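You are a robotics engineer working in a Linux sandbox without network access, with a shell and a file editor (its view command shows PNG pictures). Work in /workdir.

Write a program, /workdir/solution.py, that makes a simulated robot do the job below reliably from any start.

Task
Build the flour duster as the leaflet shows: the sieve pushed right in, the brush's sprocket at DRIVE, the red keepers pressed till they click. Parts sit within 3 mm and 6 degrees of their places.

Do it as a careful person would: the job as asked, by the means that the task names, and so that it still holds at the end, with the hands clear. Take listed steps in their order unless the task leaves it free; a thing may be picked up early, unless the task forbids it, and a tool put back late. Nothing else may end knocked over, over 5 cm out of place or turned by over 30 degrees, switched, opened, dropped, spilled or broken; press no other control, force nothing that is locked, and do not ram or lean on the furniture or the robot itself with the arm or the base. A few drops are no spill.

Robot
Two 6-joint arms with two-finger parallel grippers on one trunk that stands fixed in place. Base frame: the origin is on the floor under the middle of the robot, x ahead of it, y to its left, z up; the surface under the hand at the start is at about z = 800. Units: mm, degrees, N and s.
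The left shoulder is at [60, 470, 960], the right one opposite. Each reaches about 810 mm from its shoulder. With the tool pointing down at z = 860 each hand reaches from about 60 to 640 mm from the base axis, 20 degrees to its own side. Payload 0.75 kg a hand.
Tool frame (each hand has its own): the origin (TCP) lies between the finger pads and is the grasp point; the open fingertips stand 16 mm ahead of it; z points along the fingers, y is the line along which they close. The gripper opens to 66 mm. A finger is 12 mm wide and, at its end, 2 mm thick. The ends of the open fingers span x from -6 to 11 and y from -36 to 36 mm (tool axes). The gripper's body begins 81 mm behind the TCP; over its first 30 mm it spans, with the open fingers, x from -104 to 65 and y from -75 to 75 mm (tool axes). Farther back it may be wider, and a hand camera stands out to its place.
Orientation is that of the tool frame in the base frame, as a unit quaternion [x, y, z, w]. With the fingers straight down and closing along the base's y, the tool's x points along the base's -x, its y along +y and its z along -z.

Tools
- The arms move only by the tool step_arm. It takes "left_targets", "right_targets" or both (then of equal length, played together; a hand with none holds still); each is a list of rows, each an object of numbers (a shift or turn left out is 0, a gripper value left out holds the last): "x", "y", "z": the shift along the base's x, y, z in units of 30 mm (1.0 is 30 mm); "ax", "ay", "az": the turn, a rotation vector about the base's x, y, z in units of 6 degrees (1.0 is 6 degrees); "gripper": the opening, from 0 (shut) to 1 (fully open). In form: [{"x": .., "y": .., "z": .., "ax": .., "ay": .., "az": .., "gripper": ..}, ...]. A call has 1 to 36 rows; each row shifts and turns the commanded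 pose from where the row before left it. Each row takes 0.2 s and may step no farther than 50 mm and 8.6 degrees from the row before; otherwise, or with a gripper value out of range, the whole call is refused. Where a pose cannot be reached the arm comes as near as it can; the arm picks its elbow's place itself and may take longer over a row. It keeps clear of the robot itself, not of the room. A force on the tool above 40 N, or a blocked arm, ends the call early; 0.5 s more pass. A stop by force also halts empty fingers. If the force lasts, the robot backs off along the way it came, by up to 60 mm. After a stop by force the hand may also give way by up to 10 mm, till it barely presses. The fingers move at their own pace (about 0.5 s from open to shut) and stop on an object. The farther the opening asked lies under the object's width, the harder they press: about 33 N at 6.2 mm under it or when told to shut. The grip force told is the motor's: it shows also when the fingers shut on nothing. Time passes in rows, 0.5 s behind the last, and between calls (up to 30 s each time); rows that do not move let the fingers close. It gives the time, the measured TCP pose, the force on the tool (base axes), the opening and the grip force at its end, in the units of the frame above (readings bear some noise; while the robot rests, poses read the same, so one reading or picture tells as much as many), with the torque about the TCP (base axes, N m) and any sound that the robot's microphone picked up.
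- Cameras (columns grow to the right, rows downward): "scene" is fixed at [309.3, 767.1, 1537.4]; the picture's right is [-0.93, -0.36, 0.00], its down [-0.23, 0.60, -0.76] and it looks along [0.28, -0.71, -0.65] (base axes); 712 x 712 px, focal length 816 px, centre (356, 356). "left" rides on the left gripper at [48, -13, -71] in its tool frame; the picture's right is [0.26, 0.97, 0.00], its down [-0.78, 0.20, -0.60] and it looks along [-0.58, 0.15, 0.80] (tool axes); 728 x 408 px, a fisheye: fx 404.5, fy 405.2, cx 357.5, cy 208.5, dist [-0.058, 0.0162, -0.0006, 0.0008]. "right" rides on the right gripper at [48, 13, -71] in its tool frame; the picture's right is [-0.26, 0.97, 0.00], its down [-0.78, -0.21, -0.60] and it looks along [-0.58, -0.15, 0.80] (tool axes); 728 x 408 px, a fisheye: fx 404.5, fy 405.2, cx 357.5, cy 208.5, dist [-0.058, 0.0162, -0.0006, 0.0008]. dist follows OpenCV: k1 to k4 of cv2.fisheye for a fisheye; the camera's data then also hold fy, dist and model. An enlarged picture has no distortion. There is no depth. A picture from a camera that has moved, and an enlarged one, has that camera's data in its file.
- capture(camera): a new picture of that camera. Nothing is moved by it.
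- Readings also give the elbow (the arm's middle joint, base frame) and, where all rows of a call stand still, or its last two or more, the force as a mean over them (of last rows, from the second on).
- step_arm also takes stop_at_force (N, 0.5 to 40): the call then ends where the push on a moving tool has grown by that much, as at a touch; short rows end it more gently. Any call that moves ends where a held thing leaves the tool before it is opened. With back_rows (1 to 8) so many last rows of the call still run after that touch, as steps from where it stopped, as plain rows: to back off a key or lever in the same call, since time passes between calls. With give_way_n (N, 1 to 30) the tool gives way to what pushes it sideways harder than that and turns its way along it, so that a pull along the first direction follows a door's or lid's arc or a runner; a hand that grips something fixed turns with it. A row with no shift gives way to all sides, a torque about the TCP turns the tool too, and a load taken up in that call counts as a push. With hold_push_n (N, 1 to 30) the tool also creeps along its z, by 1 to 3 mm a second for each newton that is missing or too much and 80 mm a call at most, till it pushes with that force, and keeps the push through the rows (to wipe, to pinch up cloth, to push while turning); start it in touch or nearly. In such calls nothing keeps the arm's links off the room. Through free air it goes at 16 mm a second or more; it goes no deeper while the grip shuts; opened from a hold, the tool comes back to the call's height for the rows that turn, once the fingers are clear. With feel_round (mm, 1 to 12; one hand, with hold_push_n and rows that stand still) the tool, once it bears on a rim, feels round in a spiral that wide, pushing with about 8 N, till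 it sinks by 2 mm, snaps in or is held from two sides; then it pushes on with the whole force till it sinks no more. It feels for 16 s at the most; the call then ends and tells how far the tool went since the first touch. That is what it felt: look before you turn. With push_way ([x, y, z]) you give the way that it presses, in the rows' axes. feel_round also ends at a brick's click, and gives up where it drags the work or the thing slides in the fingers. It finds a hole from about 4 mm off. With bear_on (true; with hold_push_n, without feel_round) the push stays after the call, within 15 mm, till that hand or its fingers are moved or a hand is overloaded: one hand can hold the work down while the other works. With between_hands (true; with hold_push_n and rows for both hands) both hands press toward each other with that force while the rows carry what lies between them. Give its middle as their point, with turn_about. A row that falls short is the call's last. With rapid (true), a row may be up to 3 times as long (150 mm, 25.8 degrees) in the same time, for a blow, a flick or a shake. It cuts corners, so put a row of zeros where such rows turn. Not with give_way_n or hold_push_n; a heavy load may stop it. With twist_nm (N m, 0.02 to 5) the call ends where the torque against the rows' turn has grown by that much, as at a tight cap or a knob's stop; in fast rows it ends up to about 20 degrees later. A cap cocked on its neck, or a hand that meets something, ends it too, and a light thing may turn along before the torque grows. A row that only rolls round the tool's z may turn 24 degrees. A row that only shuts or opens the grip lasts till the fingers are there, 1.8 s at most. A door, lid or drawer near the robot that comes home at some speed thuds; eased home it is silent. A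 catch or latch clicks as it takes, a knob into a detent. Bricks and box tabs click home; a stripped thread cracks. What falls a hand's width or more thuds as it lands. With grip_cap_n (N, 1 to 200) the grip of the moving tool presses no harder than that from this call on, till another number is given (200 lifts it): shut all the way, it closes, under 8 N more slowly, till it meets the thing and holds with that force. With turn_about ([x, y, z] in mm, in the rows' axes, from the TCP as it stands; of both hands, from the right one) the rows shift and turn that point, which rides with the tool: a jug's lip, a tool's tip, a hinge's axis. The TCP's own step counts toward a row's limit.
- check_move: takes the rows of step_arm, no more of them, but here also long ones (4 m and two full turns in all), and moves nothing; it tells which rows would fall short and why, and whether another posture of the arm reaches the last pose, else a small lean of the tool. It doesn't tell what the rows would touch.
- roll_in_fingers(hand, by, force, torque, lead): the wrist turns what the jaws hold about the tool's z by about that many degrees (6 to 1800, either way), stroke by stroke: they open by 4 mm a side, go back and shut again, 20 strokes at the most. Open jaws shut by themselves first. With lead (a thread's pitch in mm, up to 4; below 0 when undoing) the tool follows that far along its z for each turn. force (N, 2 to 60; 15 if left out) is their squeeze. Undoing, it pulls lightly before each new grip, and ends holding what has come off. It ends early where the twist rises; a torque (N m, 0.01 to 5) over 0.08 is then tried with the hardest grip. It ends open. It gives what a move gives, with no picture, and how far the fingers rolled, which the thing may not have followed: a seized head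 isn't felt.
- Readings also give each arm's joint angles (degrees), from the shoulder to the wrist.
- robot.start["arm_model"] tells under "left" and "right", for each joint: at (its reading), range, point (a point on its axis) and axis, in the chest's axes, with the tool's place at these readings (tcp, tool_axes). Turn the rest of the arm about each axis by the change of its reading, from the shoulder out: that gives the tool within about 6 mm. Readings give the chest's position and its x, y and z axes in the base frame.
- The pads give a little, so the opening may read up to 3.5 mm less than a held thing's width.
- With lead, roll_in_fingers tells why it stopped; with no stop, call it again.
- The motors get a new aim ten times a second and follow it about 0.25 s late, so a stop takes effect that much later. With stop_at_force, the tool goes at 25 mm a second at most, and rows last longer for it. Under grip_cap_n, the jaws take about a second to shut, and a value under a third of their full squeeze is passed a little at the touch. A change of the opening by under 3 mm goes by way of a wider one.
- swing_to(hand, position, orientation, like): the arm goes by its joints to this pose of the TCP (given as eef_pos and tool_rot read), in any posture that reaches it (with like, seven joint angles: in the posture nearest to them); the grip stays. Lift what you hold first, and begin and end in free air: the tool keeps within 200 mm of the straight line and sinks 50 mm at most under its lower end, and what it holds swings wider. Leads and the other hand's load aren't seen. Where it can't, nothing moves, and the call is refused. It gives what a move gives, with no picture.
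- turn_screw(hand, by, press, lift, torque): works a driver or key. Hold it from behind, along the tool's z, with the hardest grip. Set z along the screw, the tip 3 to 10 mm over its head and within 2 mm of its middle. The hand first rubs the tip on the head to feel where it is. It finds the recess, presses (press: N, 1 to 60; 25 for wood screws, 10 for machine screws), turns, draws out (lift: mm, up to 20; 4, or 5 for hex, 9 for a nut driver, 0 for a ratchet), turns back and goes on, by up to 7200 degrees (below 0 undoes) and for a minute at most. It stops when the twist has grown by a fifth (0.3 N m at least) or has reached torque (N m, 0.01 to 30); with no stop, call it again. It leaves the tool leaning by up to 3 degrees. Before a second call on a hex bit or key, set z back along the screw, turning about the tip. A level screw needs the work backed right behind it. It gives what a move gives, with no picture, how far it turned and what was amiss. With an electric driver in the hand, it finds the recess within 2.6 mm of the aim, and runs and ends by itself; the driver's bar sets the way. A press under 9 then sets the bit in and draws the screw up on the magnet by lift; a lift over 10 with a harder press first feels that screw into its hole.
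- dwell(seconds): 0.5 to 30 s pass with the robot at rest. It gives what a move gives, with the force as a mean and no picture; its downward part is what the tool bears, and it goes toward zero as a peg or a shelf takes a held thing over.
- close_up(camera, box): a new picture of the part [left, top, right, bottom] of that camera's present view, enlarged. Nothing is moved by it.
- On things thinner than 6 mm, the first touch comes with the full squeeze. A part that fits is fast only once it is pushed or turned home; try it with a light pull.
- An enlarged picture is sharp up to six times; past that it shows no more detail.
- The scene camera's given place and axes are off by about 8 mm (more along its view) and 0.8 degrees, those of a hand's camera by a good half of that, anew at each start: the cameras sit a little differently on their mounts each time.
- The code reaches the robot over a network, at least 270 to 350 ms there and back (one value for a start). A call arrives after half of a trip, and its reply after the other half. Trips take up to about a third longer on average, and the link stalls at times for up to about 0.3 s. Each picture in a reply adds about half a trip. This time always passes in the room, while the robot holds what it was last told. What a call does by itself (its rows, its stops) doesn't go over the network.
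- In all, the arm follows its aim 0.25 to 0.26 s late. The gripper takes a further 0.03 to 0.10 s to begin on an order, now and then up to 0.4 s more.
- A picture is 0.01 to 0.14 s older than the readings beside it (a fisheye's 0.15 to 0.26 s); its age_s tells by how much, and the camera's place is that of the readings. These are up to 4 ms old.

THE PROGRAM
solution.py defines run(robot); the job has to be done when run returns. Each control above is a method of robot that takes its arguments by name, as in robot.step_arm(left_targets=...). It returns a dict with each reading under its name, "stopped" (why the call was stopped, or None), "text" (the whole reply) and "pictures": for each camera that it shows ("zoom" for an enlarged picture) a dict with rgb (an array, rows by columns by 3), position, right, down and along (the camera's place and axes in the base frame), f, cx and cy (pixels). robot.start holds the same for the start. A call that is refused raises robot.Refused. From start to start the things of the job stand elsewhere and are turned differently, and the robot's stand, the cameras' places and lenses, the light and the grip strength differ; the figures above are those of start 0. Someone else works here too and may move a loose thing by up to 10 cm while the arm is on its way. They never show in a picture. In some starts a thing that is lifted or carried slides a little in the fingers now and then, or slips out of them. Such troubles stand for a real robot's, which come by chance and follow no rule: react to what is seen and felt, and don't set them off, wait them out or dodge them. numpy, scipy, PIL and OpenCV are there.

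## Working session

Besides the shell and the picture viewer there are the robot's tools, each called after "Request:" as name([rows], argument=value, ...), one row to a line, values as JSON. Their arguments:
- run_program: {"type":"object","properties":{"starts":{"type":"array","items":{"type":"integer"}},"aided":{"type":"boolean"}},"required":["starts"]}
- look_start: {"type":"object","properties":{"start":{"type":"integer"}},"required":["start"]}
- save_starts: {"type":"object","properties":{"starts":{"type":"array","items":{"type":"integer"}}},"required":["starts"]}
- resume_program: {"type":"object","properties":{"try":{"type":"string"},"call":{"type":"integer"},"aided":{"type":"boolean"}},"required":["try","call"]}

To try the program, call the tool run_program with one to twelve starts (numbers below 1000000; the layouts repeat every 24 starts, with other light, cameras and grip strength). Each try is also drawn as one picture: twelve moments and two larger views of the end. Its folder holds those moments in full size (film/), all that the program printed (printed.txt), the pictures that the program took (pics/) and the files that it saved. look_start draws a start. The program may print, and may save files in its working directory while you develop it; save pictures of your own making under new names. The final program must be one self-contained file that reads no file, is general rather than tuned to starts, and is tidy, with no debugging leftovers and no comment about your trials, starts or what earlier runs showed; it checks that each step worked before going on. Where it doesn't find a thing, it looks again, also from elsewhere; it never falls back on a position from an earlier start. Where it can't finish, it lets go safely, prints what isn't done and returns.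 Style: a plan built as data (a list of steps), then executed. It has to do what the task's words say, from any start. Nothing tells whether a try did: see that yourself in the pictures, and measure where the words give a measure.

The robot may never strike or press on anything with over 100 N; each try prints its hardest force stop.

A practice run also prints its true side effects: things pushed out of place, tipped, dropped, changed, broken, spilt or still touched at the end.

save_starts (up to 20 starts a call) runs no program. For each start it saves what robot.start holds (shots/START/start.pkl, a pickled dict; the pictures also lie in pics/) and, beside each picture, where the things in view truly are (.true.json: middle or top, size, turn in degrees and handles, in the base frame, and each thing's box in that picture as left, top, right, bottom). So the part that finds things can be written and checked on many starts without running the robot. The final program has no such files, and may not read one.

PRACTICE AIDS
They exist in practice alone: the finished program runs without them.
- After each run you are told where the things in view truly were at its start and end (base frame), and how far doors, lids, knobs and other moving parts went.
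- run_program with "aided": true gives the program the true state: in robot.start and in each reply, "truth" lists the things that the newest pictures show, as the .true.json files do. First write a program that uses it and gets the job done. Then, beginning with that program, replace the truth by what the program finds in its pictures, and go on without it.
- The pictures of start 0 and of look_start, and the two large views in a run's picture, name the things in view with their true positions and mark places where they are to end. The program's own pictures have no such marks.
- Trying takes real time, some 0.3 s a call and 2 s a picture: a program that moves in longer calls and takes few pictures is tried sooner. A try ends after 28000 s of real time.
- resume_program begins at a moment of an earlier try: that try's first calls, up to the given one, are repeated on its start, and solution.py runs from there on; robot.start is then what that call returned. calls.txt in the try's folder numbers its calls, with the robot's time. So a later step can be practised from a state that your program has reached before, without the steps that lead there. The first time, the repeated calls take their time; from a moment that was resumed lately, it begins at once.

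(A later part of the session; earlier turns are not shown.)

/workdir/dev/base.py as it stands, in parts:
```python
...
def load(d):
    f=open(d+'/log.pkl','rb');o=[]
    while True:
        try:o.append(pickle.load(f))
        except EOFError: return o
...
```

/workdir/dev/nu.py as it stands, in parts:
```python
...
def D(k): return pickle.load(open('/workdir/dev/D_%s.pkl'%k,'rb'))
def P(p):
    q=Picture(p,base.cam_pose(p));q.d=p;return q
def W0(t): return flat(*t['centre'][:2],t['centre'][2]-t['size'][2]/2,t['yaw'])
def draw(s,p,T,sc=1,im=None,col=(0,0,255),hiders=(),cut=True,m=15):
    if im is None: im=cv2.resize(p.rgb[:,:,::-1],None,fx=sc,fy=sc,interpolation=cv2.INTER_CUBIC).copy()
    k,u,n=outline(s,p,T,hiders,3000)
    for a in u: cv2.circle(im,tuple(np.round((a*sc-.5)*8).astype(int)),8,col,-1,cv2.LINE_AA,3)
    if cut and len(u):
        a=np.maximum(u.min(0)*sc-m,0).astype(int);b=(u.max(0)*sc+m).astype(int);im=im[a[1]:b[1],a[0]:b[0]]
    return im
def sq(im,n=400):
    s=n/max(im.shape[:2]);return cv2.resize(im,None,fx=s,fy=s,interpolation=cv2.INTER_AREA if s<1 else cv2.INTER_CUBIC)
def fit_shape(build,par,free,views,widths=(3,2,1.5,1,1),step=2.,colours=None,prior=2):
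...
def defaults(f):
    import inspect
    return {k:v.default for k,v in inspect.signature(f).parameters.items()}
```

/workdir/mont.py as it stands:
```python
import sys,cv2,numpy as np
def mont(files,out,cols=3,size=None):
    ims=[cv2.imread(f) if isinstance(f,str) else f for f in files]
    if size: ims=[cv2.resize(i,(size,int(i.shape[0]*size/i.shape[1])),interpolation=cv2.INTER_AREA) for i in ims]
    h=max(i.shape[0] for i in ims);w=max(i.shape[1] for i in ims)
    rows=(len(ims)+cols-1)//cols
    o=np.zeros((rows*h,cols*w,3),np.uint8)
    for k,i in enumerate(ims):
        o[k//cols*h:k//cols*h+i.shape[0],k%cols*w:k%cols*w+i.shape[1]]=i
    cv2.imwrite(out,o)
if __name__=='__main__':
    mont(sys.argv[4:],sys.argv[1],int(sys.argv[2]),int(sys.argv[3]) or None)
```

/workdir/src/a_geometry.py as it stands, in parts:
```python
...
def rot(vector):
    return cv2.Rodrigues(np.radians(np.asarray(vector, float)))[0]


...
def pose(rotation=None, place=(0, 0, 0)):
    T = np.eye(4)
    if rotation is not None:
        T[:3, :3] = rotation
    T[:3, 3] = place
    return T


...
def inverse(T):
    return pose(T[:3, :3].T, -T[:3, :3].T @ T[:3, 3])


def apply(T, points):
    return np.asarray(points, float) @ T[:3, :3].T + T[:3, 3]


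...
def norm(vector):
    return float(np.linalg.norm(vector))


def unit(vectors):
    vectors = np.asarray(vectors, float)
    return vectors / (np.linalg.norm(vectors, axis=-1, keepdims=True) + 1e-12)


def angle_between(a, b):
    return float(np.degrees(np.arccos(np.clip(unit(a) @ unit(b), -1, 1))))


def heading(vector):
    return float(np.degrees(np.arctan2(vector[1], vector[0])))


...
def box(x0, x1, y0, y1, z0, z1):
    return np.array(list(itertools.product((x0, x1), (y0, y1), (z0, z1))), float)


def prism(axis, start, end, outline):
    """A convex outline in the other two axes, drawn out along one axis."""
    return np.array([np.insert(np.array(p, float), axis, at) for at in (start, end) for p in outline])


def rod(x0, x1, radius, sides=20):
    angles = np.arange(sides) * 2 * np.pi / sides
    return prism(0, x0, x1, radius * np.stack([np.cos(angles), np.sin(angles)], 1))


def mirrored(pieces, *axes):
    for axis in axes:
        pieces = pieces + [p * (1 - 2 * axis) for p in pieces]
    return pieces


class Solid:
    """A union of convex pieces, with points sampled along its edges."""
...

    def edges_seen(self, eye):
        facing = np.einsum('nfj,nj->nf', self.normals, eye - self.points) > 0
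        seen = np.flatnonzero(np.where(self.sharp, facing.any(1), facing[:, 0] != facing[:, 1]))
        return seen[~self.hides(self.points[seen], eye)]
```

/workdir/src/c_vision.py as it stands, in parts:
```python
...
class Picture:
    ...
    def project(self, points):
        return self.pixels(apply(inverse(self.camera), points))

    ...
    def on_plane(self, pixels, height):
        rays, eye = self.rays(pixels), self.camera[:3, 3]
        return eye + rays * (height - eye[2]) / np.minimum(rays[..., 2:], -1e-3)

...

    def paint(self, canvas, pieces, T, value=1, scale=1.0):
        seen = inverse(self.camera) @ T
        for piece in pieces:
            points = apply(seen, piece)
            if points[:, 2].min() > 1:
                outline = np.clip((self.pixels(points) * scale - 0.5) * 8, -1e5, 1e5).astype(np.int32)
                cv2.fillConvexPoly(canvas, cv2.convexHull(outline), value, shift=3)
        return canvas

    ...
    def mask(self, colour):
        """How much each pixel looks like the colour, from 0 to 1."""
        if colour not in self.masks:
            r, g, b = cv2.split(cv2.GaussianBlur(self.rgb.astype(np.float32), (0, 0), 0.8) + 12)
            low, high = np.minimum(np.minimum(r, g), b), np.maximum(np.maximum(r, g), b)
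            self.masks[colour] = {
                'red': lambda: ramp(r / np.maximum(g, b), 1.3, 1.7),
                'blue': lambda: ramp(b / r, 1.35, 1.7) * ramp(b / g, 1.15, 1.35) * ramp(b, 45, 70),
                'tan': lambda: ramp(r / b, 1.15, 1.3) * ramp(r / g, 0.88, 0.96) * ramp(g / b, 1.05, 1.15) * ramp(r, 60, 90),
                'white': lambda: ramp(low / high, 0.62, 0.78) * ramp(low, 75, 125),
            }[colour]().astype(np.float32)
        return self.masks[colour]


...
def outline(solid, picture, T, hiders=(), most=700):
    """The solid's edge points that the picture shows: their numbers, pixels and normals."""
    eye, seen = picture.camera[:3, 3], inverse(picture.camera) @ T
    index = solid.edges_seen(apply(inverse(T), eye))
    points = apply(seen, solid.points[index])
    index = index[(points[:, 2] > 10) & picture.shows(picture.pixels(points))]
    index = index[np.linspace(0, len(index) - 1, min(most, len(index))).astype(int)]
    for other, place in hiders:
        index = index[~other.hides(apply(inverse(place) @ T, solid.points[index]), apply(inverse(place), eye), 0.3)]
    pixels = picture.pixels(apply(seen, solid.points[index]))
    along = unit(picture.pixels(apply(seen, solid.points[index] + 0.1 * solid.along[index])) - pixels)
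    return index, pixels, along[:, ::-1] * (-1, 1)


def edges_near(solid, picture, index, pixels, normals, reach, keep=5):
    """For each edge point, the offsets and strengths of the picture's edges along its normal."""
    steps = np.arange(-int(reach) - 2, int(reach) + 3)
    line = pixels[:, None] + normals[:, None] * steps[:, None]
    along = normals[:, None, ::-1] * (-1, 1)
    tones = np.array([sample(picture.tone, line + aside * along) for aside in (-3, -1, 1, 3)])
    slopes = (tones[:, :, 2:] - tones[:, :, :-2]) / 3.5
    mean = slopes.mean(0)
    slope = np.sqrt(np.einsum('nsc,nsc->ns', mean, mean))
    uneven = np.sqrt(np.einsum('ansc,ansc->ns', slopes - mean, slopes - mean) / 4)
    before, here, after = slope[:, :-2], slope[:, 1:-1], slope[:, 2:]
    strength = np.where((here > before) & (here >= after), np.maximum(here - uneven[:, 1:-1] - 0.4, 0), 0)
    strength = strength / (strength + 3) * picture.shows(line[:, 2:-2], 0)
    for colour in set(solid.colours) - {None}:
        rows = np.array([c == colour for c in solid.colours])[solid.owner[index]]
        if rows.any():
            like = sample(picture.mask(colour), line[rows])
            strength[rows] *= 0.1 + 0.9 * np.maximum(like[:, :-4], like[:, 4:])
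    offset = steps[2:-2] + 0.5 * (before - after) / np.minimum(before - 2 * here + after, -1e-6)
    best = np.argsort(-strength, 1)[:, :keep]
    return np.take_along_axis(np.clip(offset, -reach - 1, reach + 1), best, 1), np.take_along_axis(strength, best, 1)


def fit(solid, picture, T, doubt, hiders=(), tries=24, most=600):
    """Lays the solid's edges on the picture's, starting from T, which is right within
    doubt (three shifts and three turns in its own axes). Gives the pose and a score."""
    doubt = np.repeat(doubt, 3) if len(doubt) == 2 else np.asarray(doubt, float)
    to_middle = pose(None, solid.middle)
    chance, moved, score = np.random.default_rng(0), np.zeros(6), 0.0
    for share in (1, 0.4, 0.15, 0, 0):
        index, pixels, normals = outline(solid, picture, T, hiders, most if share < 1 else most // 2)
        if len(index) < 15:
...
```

View /workdir/v/a.png

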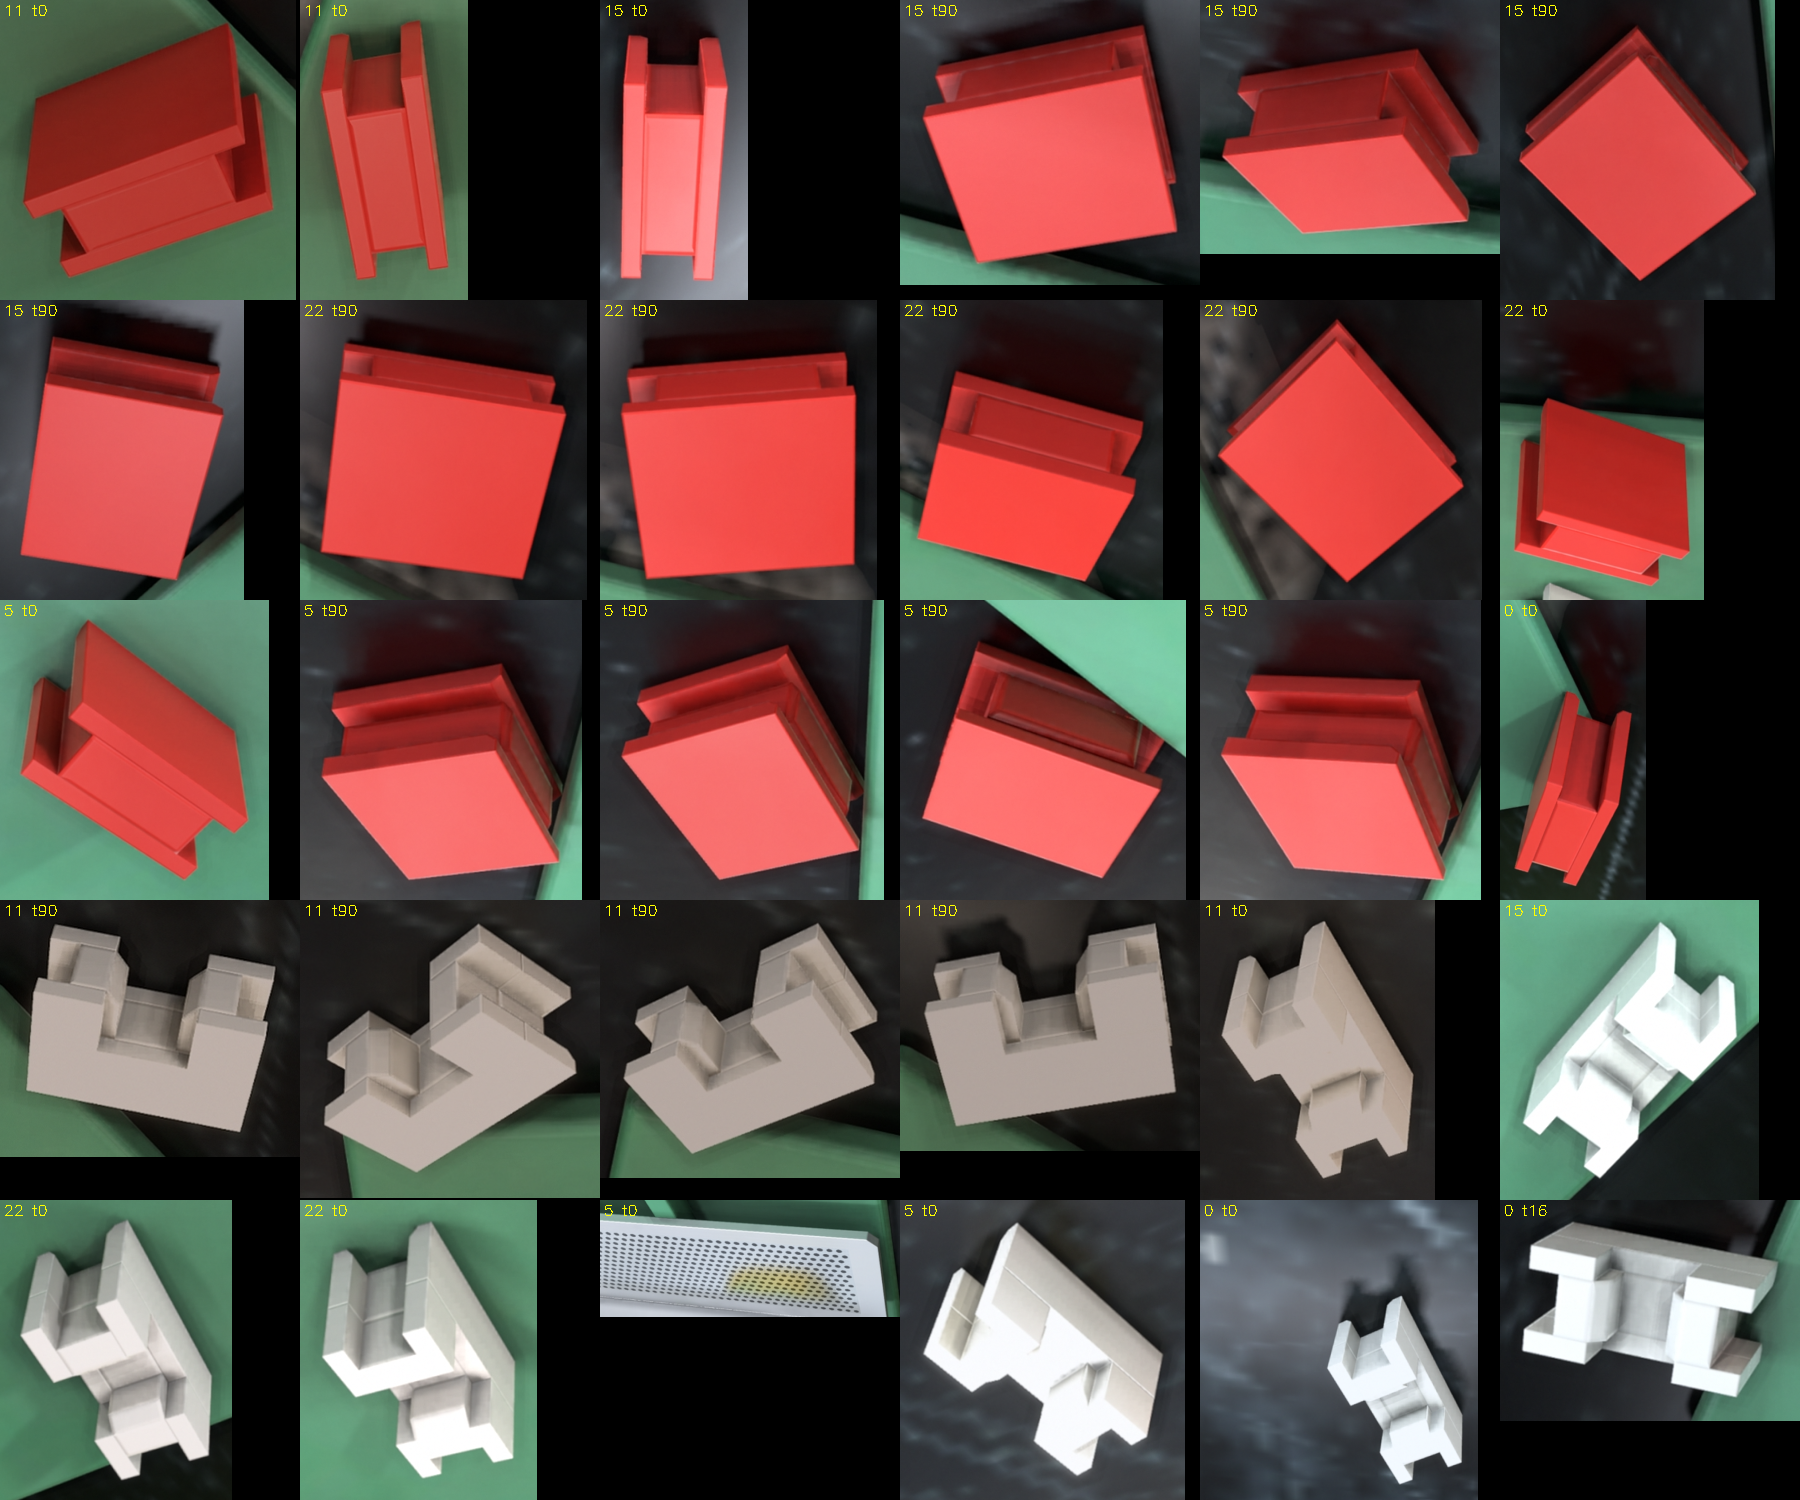

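```bash
cd /workdir/src; python3 - <<'E'
s=open('c_vision.py').read()
a=s.index('def fit(')
s=s[:a]+'''def fit(solid, picture, T, doubt, hiders=(), tries=24, seed=0):
    """Lays the solid's edges on the picture's. T is right within doubt: mm across and along
    the view, degrees of tilt and of heading. Gives the pose and how well the edges match."""
    doubt = np.array(doubt, float)[[0, 0, 1, 2, 2, 3]]
    ray = unit(apply(T, solid.middle) - picture.camera[:3, 3])
    across = unit(np.cross(ray, picture.camera[:3, 1]))
    axes = np.array([across, np.cross(ray, across), ray])

    def moved_by(step):
        middle = apply(T, solid.middle)
        return pose(rot(step[3:]), middle + step[:3] @ axes) @ pose(None, -middle) @ T

    chance, moved, score = np.random.default_rng(seed), np.zeros(6), 0.0
    for share in (1, 0.5, 0.2, 0, 0) if tries > 1 else (0, 0):
        index, pixels, normals = outline(solid, picture, T, hiders, 300 if share else 600)
        if len(index) < 15:
            return T, 0.0
        J = np.stack([((picture.project(apply(moved_by(e * 0.01), solid.points[index])) - pixels) * normals).sum(1)
                      for e in np.eye(6)], 1) * 100
        fine = max(0.7, 0.22 * picture.scale(apply(T, solid.middle)))
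        spread = share * np.sqrt(np.mean((J * doubt) ** 2) * 6)
        offset, strength = edges_near(solid, picture, index, pixels, normals, min(2 * spread + 4 * fine, 70))
        steps = chance.normal(size=(tries if share else 1, 6)) * doubt * share * 0.8
        steps[0] = 0
        for width in np.geomspace(max(spread / 3, 1.5 * fine), max(spread / 12, fine), 9 if share else 4):
            miss = (offset - (steps @ J.T)[..., None]).astype(np.float32) / np.float32(width)
            match = strength * np.exp(-0.5 * np.minimum(miss * miss, 60))
            belief = match / (match.sum(2, keepdims=True) + 0.15) * (40 / len(index) / width ** 2)
            normal = (J.T * belief.sum(2)[:, None]) @ J + np.diag(doubt ** -2.0)
            pull = (belief * offset).sum(2) @ J - moved / doubt ** 2
            steps = np.linalg.solve(normal, pull[..., None])[..., 0]
        scores = match.max(2).mean(1)
        best = np.argmax(scores - 0.003 * (((steps + moved) / doubt) ** 2).sum(1))
        T, moved, score = moved_by(steps[best]), moved + steps[best], scores[best]
    return T, float(score)


def best_fit(solid, picture, T, doubt, hiders=(), rounds=4):
    """Fits again from the best pose so far till the match grows no better."""
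    T, score = fit(solid, picture, T, doubt, hiders)
    for seed in range(1, rounds):
        other, match = fit(solid, picture, T, doubt, hiders, 36, seed)
        settled = match < score + 0.01
        if match > score:
            T, score = other, match
        if settled:
            break
    return T, score


def search(part, picture, place, span, rotations):
    """Slides the part, in each of these rotations, over the picture within span of a place.
    Gives (score, pose) for each rotation, best first."""
    solid, eye = part.solid, picture.camera[:3, 3]
    shrink = min(1.0, 30 / solid.radius / picture.scale(place))
    slide = int(span * picture.scale(place) * shrink) + 1
    half = 48 + slide
    origin = picture.project(place) * shrink - half

    def window(image, border):
        blurred = cv2.GaussianBlur(image, (0, 0), 0.45 / shrink)
        return cv2.warpAffine(blurred, np.c_[np.eye(2) * shrink, shrink / 2 - 0.5 - origin], (2 * half,) * 2,
                              borderMode=border)

    free = window((picture.covered == 0).astype(np.float32), cv2.BORDER_CONSTANT)
    tone = window(picture.tone, cv2.BORDER_REPLICATE)
    dx, dy = cv2.Sobel(tone, -1, 1, 0) / 8, cv2.Sobel(tone, -1, 0, 1) / 8
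    slopes = np.array([np.linalg.norm(dx * np.cos(a) + dy * np.sin(a), axis=2) for a in np.arange(8) * np.pi / 8])
    maps = [cv2.GaussianBlur(np.maximum(s - 0.8 * t, 0) / (s + 8) * free, (0, 0), 0.8)
            for s, t in zip(slopes, np.roll(slopes, 4, 0))]
    maps = np.lib.stride_tricks.sliding_window_view(np.array(maps, np.float32), (2 * slide + 1,) * 2, (1, 2))
    if part.colour:
        colour = (window(picture.mask(part.colour), cv2.BORDER_REPLICATE) - 0.5) * free
    found = []
    for R in rotations:
        T = pose(R, place - R @ solid.middle)
        index = solid.edges_seen(apply(inverse(T), eye), 150)
        points = apply(T, solid.points[index])
        pixels = picture.project(points)
        along = picture.project(points + solid.along[index] @ R.T) - pixels
        way = np.round(np.arctan2(along[:, 1], along[:, 0]) / np.pi * 8 + 4).astype(int) % 8
        at = np.clip(pixels * shrink - origin - slide, 0, 95).astype(int)
        scores = maps[way, at[:, 1], at[:, 0]].mean(0)
        if part.colour:
            area = picture.paint(np.zeros((96, 96), np.uint8), part.coloured, T, shrink, origin + slide)
            ring = cv2.dilate(area, np.ones((7, 7), np.uint8)) - area
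            kernel = (area / max(area.sum(), 1) - ring / max(ring.sum(), 1)).astype(np.float32)
            scores = scores + 0.6 * cv2.matchTemplate(colour, kernel, cv2.TM_CCORR)
        row, column = np.unravel_index(scores.argmax(), scores.shape)
        middle = picture.on_plane(picture.project(place) + (np.array([column, row]) - slide) / shrink, place[2])
        found.append((float(scores.max()), pose(R, middle - R @ solid.middle)))
    return sorted(found, key=lambda f: -f[0])


def colour_match(part, picture, T):
    """The part's colour within its outline less that just outside, from -1 to 1."""
    shrink = min(1.0, 60 / part.solid.radius / picture.scale(T[:3, 3]))
    size = tuple((picture.size * shrink).astype(int))
    area = picture.paint(np.zeros(size[::-1], np.uint8), part.coloured, T, shrink)
    ring = cv2.dilate(area, np.ones((9, 9), np.uint8)) - area
    free = cv2.resize(picture.covered, size, interpolation=cv2.INTER_NEAREST) == 0
    colour = cv2.resize(picture.mask(part.colour), size, interpolation=cv2.INTER_AREA)
    inside, outside = colour[(area > 0) & free], colour[(ring > 0) & free]
    return float(inside.mean() - outside.mean()) if len(inside) > 0.2 * area.sum() and len(outside) else 0.0
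'''
s=s.replace('''    def paint(self, canvas, pieces, T, value=1, scale=1.0):''','''    def scale(self, place):
        """Pixels to the millimetre at a place."""
        return self.focal[0] / max(apply(inverse(self.camera), place)[2] if self.fisheye is None
                                   else norm(place - self.camera[:3, 3]), 20)

    def paint(self, canvas, pieces, T, shrink=1.0, origin=0):''')
s=s.replace('''np.clip((self.pixels(points) * scale - 0.5) * 8, -1e5, 1e5)''','''np.clip((self.pixels(points) * shrink - origin - 0.5) * 8, -1e5, 1e5)''').replace('cv2.convexHull(outline), value,','cv2.convexHull(outline), 1,')
s=s.replace('''    index = solid.edges_seen(apply(inverse(T), eye))
    points''','''    index = solid.edges_seen(apply(inverse(T), eye), 2 * most)
    points''')
s=s.replace("strength = strength / (strength + 3) * picture","strength = strength / (strength + np.float32(3)) * picture")
open('c_vision.py','w').write(s)
s=open('a_geometry.py').read()
s=s.replace('''    def edges_seen(self, eye):''','''    def edges_seen(self, eye, most):''').replace('''        return seen[~self.hides''','''        seen = seen[np.linspace(0, len(seen) - 1, min(most, len(seen))).astype(int)]
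        return seen[~self.hides''')
open('a_geometry.py','w').write(s)
E
cd ../dev; cat > shapes.py <<'E'
from nu import *
def bearing(x=7.5,xi=4.5,y=16,yc=11.5,h=18,z1=10,yn=6.5,yn2=4.5,c=2,cz=2,cc=2,ccz=2,tc=2,tcz=2.5,z2=10):
    fl=prism(1,-y,y,[(x,0),(xi+c,0),(xi,cz),(xi,z1),(x,z1)])
    core=prism(0,-xi,xi,[(-yc+cc,0),(yc-cc,0),(yc,ccz),(yc,z2),(-yc,z2),(-yc,ccz)])
    up=prism(0,-xi,xi,[(yn2,z2),(yc,z2),(yc,h),(yn2+tc,h),(yn2,h-tcz)])
    return mirrored([fl],X)+[core]+mirrored([box(xi,x,yn,y,z1,h)],X,Y)+mirrored([up],Y)
def keeper(x=7.5,xi=4.5,y=16,yc=11.5,h=27,c=2,cz=2,cc=2,ccz=2,z0=0):
    fl=prism(1,-y,y,[(x,0),(xi+c,0),(xi,cz),(xi,h),(x,h)])
    core=prism(0,-xi,xi,[(-yc+cc,z0),(yc-cc,z0),(yc,ccz),(yc,h),(-yc,h),(-yc,ccz)])
    return mirrored([fl],X)+[core]
def sieve(x=89,y1=52,y0=-8,yf=-11,t=4,h=14,c=3,cy=4,hx=16,hy=-52,hz0=0,hz1=14,fx=86,pz=0):
    plate=prism(2,pz,t,[(s*a,b) for s in(1,-1) for a,b in((x,y0),(x,y1-cy),(x-c,y1))])
    return [plate,box(-fx,fx,yf,y0,0,h),box(-hx,hx,hy,yf,hz0,hz1)]
def lid(x=99,y=32,z0=8,z1=11,px=88,py=26,hx=25,hy=8,hz=32):
    return [box(-x,x,-y,y,z0,z1),box(-px,px,-py,py,0,z0),box(-hx,hx,-hy,hy,z1,hz)]
def brush(b0=-73,b1=64,r=20,c0=-88,c1=79,cr=6.5,s0=-112,s1=112,sr=4,g0=104,g1=107,gr=16):
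    return [rod(b0,b1,r),rod(c0,c1,cr),rod(s0,s1,sr),rod(g0,g1,gr)]
class Pt:
    def __init__(s,pieces,colours,colour,step):
        s.solid=Solid(pieces,colours,step);s.colour=colour;s.coloured=[p for p,c in zip(pieces,s.solid.colours) if c==colour]
def turns(rests,step,upto=360): return [rot(Z*a)@R for R in rests for a in np.arange(0,upto,step)]
I3=np.eye(3)
LEAN=[I3]+[rot(a*20) for a in(X,-X,Y,-Y)]
SM=turns(LEAN+[rot(X*180)],15,180)+turns([rot(Y*90),rot(X*90)],15)
E
cat > t17.py <<'E'
from shapes import *
name=sys.argv[1];build=globals()[name];col={'keeper':'red','bearing':'white'}[name]
part=Pt(build(),col,col,1.);V=D('hzoom_'+name);vs=[];ims=[];t0=time.time()
for d in V:
    p=P(d);t=d['t'];place=p.on_plane(np.array([364,364.]),t['centre'][2])
    F=search(part,p,place,25,SM);R=[]
    for sc,T in F[:6]:
        T,q=fit(part.solid,p,T,(1.5,8,7,7),tries=12);R.append((q+colour_match(part,p,T)*.5,q,T))
    R.sort(key=lambda r:-r[0]);T,q=best_fit(part.solid,p,R[0][2],(1,4,4,4));cm=colour_match(part,p,T)
    print(d['dir'][9:],'t%d/%.0f'%(t['tilt'],angle_between(T[:3,2],Z)),'%.2f %.2f %.2f'%(F[0][0],q,cm),end=' | ')
    ims.append(sq(draw(part.solid,p,T),240))
    if cm>.6 and q>.3: vs.append([p,T])
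print(time.time()-t0)
mont(ims[:32],'../v/a.png',8)
pickle.dump([(v[0].d,v[1]) for v in vs],open('V_%s.pkl'%name,'wb'))
E
python3 t17.py keeper
```

```text
11 t0/4 1.07 0.72 0.96 | 11 t0/5 0.82 0.59 0.94 | 15 t0/3 0.97 0.61 0.84 | 15 t90/90 1.03 0.68 0.92 | 15 t90/92 0.83 0.63 0.76 | 15 t90/91 1.11 0.61 0.88 | 15 t90/89 1.06 0.71 0.83 | 22 t90/88 0.63 0.69 0.51 | 22 t90/91 0.67 0.54 0.52 | 22 t90/88 0.78 0.75 0.72 | 22 t90/84 0.84 0.65 0.84 | 22 t0/2 0.84 0.69 0.95 | 5 t0/4 1.05 0.65 0.96 | 5 t90/91 0.88 0.53 0.66 | 5 t90/91 0.91 0.56 0.75 | 5 t90/90 0.89 0.72 0.84 | 5 t90/91 0.89 0.53 0.64 | 0 t0/0 0.87 0.59 0.85 | 0 t0/1 0.96 0.63 0.87 | 12 t0/4 1.02 0.66 0.97 | 12 t0/3 0.86 0.66 0.79 | 13 t0/178 0.35 0.19 -0.04 | 13 t0/1 1.03 0.75 0.97 | 16 t0/3 0.85 0.60 0.93 | 16 t0/3 0.79 0.62 0.73 | 17 t0/2 0.95 0.71 0.62 | 17 t0/2 1.05 0.70 0.96 | 18 t0/1 0.90 0.65 0.91 | 18 t0/3 0.87 0.62 0.76 | 19 t0/3 0.73 0.63 0.61 | 19 t0/4 0.93 0.64 0.79 | 2 t23/24 0.98 0.69 0.88 | 2 t0/2 1.02 0.68 0.96 | 20 t0/4 0.88 0.78 0.71 | 20 t0/3 0.95 0.56 0.89 | 3 t0/2 1.00 0.68 0.72 | 3 t22/21 0.97 0.69 0.80 | 4 t0/5 0.95 0.30 0.33 | 4 t0/5 0.90 0.69 0.96 | 9 t0/1 0.95 0.67 0.65 | 9 t0/1 0.98 0.72 0.96 | 49.59494495391846
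```

View /workdir/v/a.png

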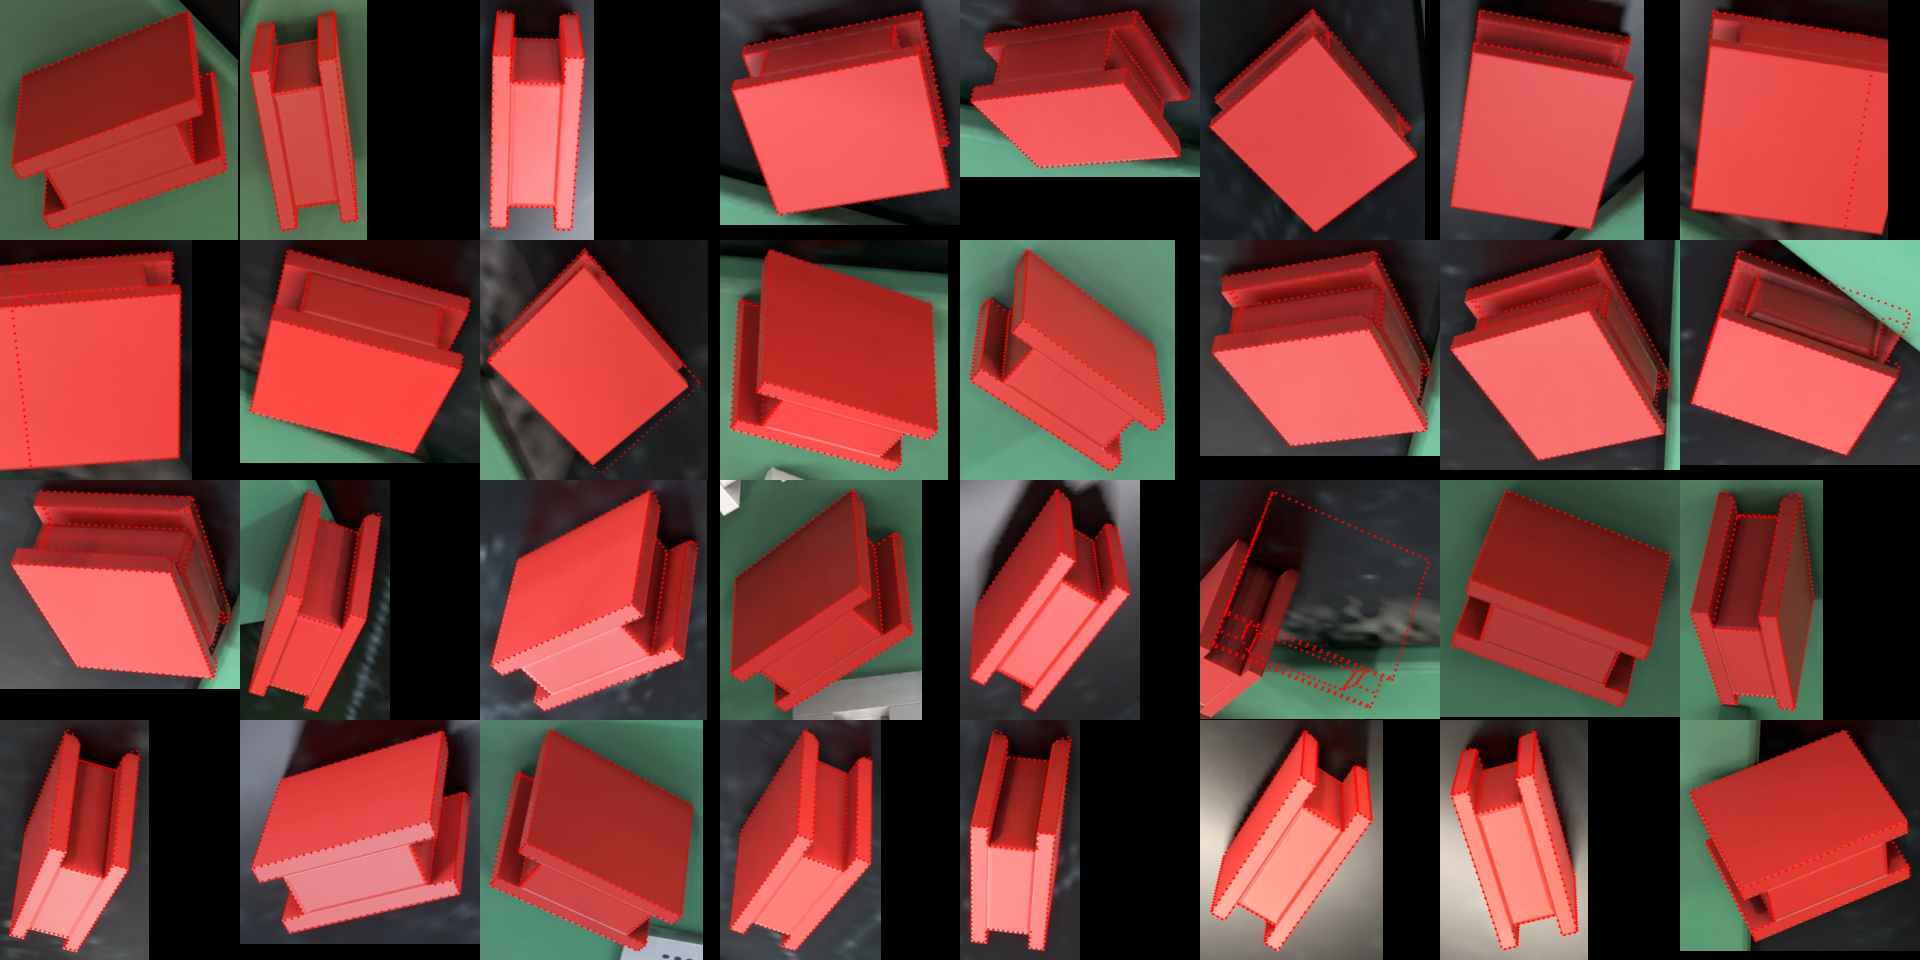

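```bash
cd /workdir/dev; sed -i "s/'red': lambda: ramp(r \/ np.maximum(g, b), 1.3, 1.7),/'red': lambda: ramp(r \/ np.maximum(g, b), 1.3, 1.7) * ramp(r, 60, 85),/" ../src/c_vision.py; sed -i 's/col=(0,0,255)/col=(255,255,0)/' nu.py
cat > t18.py <<'E'
from shapes import *
name=sys.argv[1];build=globals()[name];col={'keeper':'red','bearing':'white'}[name]
vs=[[P(d),T] for d,T in pickle.load(open('V_%s.pkl'%name,'rb'))]
par=defaults(build)
par=fit_shape(build,par,[k for k in par if k not in('y',)],vs,(2,1.5,1,1,.7,.7),1.,col,1);print(par)
s=Solid(build(**par),col,1.)
mont([sq(draw(s,*vs[i],sc=2),450) for i in eval(sys.argv[2])],'../v/a.png',4)
E
python3 t18.py keeper 1,3,4,5,6,10,11,12 & python3 t17.py bearing; wait; cp ../v/a.png ../v/b.png; python3 t18.py keeper 1,3,4,5,6,10,11,12 >/dev/null
```

```text
score 0.6594335320800929
{'x': 7.6, 'xi': 4.39, 'y': 16, 'yc': 11.6, 'h': 26.96, 'c': 1.31, 'cz': 1.36, 'cc': 1.27, 'ccz': 0.89, 'z0': -0.01}
11 t90/90 0.76 0.60 0.90 | 11 t90/90 0.81 0.54 0.88 | 11 t90/90 0.85 0.54 0.91 | 11 t90/89 0.82 0.56 0.92 | 11 t0/4 0.87 0.45 0.95 | 15 t0/3 0.95 0.53 0.89 | 22 t0/3 0.75 0.57 0.92 | 22 t0/2 0.81 0.57 0.81 | 5 t0/82 0.37 0.17 0.08 | 5 t0/3 0.83 0.50 0.87 | 0 t0/0 0.96 0.53 0.84 | 0 t16/17 0.94 0.60 0.93 | 12 t0/3 0.85 0.65 0.91 | 12 t0/4 0.89 0.57 0.90 | 13 t0/2 0.91 0.61 0.84 | 13 t0/1 0.91 0.54 0.80 | 16 t0/4 0.90 0.61 0.94 | 16 t0/4 0.69 0.56 0.66 | 17 t0/1 0.79 0.54 0.85 | 17 t0/2 0.93 0.45 0.91 | 18 t0/1 0.95 0.58 0.94 | 18 t0/2 0.92 0.47 0.91 | 19 t0/4 0.78 0.52 0.73 | 19 t90/93 0.83 0.59 0.92 | 19 t90/92 0.66 0.60 0.48 | 19 t90/93 0.84 0.59 0.91 | 19 t90/93 0.76 0.60 0.76 | 2 t0/2 0.69 0.54 0.70 | 2 t0/3 0.75 0.52 0.93 | 20 t0/3 0.77 0.57 0.82 | 20 t0/3 0.85 0.52 0.90 | 3 t17/17 0.73 0.58 0.86 | 3 t0/3 0.77 0.61 0.86 | 4 t26/30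 0.86 0.56 0.90 | 4 t25/20 0.68 0.58 0.81 | 9 t0/0 0.86 0.58 0.90 | 9 t0/1 0.95 0.55 0.84 | 57.52092695236206
```

View /workdir/v/a.png

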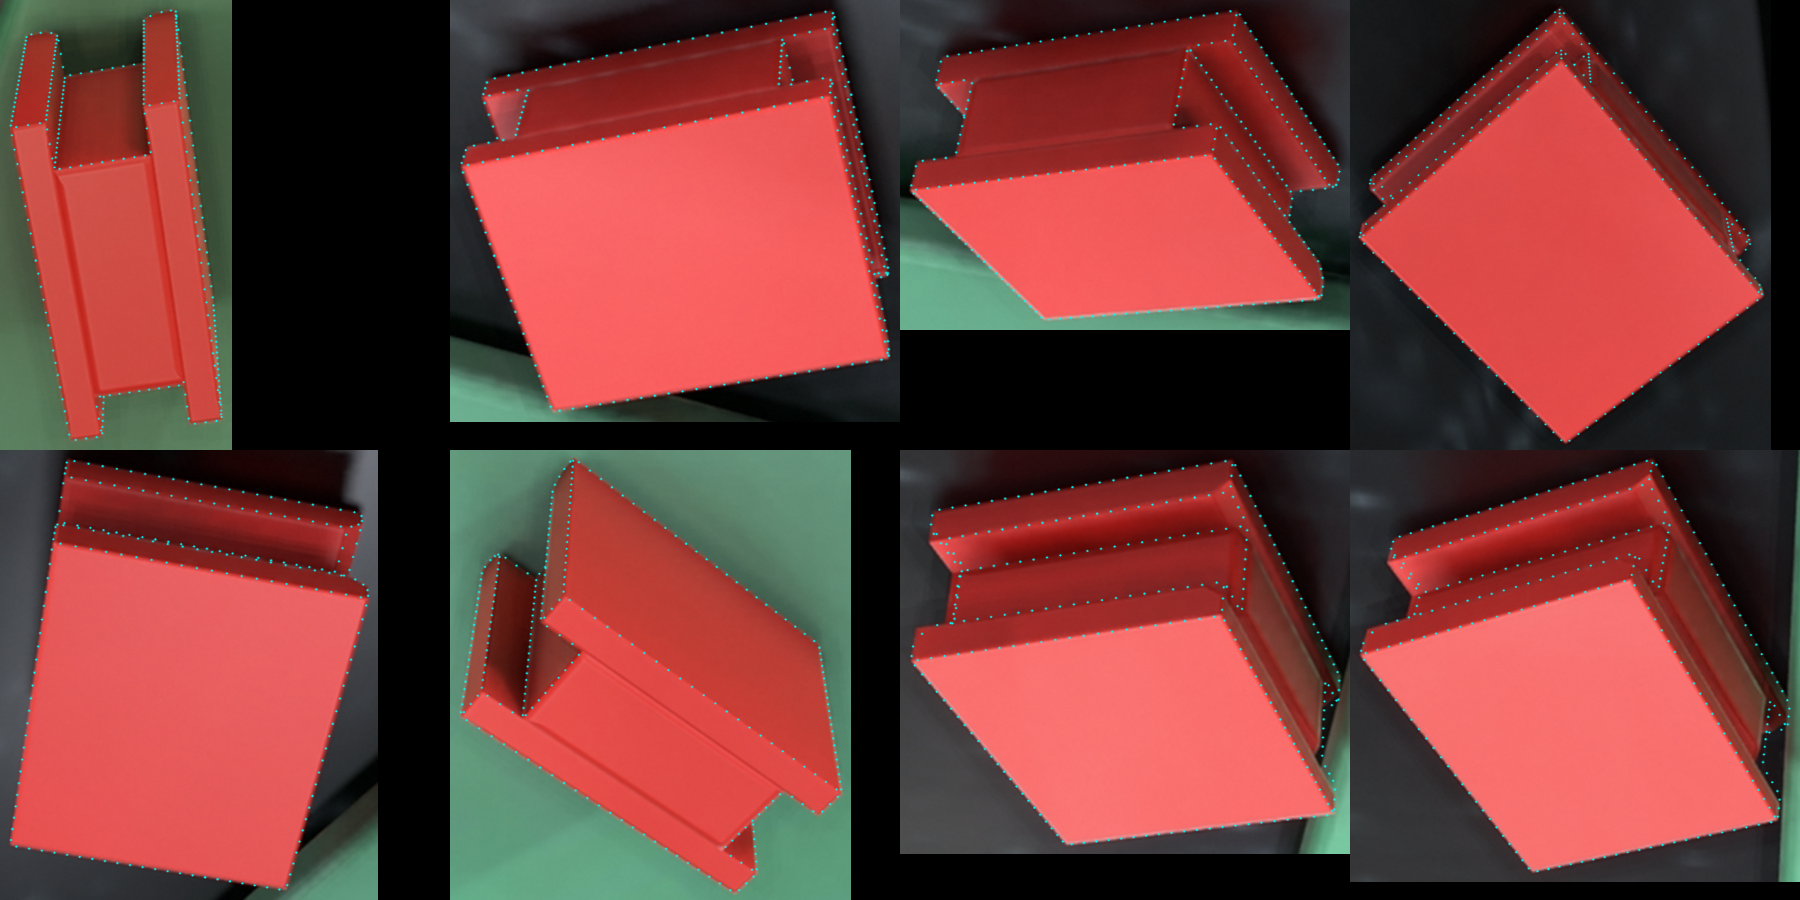

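```bash
cd /workdir/dev; cat > t6.py <<'E'
from nu import *
V=D('hzoom_keeper')
def c(p,col):
    m=P(p).mask(col)>.5;n,l,st,ce=cv2.connectedComponentsWithStats(m.astype(np.uint8));i=1+np.argmax(st[1:,4])
    x,y,w,h=st[i,:4];im=sq(p['rgb'][max(0,y-25):y+h+25,max(0,x-25):x+w+25,::-1].copy(),620);return (255*(im/255.)**.6).astype(np.uint8)
mont([c(V[i],'red') for i in (13,15,4)],'../v/b.png',3)
E
python3 t6.py; python3 t18.py bearing 0,1,2,6,10,22,23,25
```

```text
score 0.5706821045481033
{'x': 7.62, 'xi': 4.37, 'y': 16, 'yc': 11.63, 'h': 18.26, 'z1': 9.98, 'yn': 6.46, 'yn2': 4.33, 'c': 1.21, 'cz': 1.44, 'cc': 2.0, 'ccz': 1.0, 'tc': 1.97, 'tcz': 2.71, 'z2': 10.18}
```

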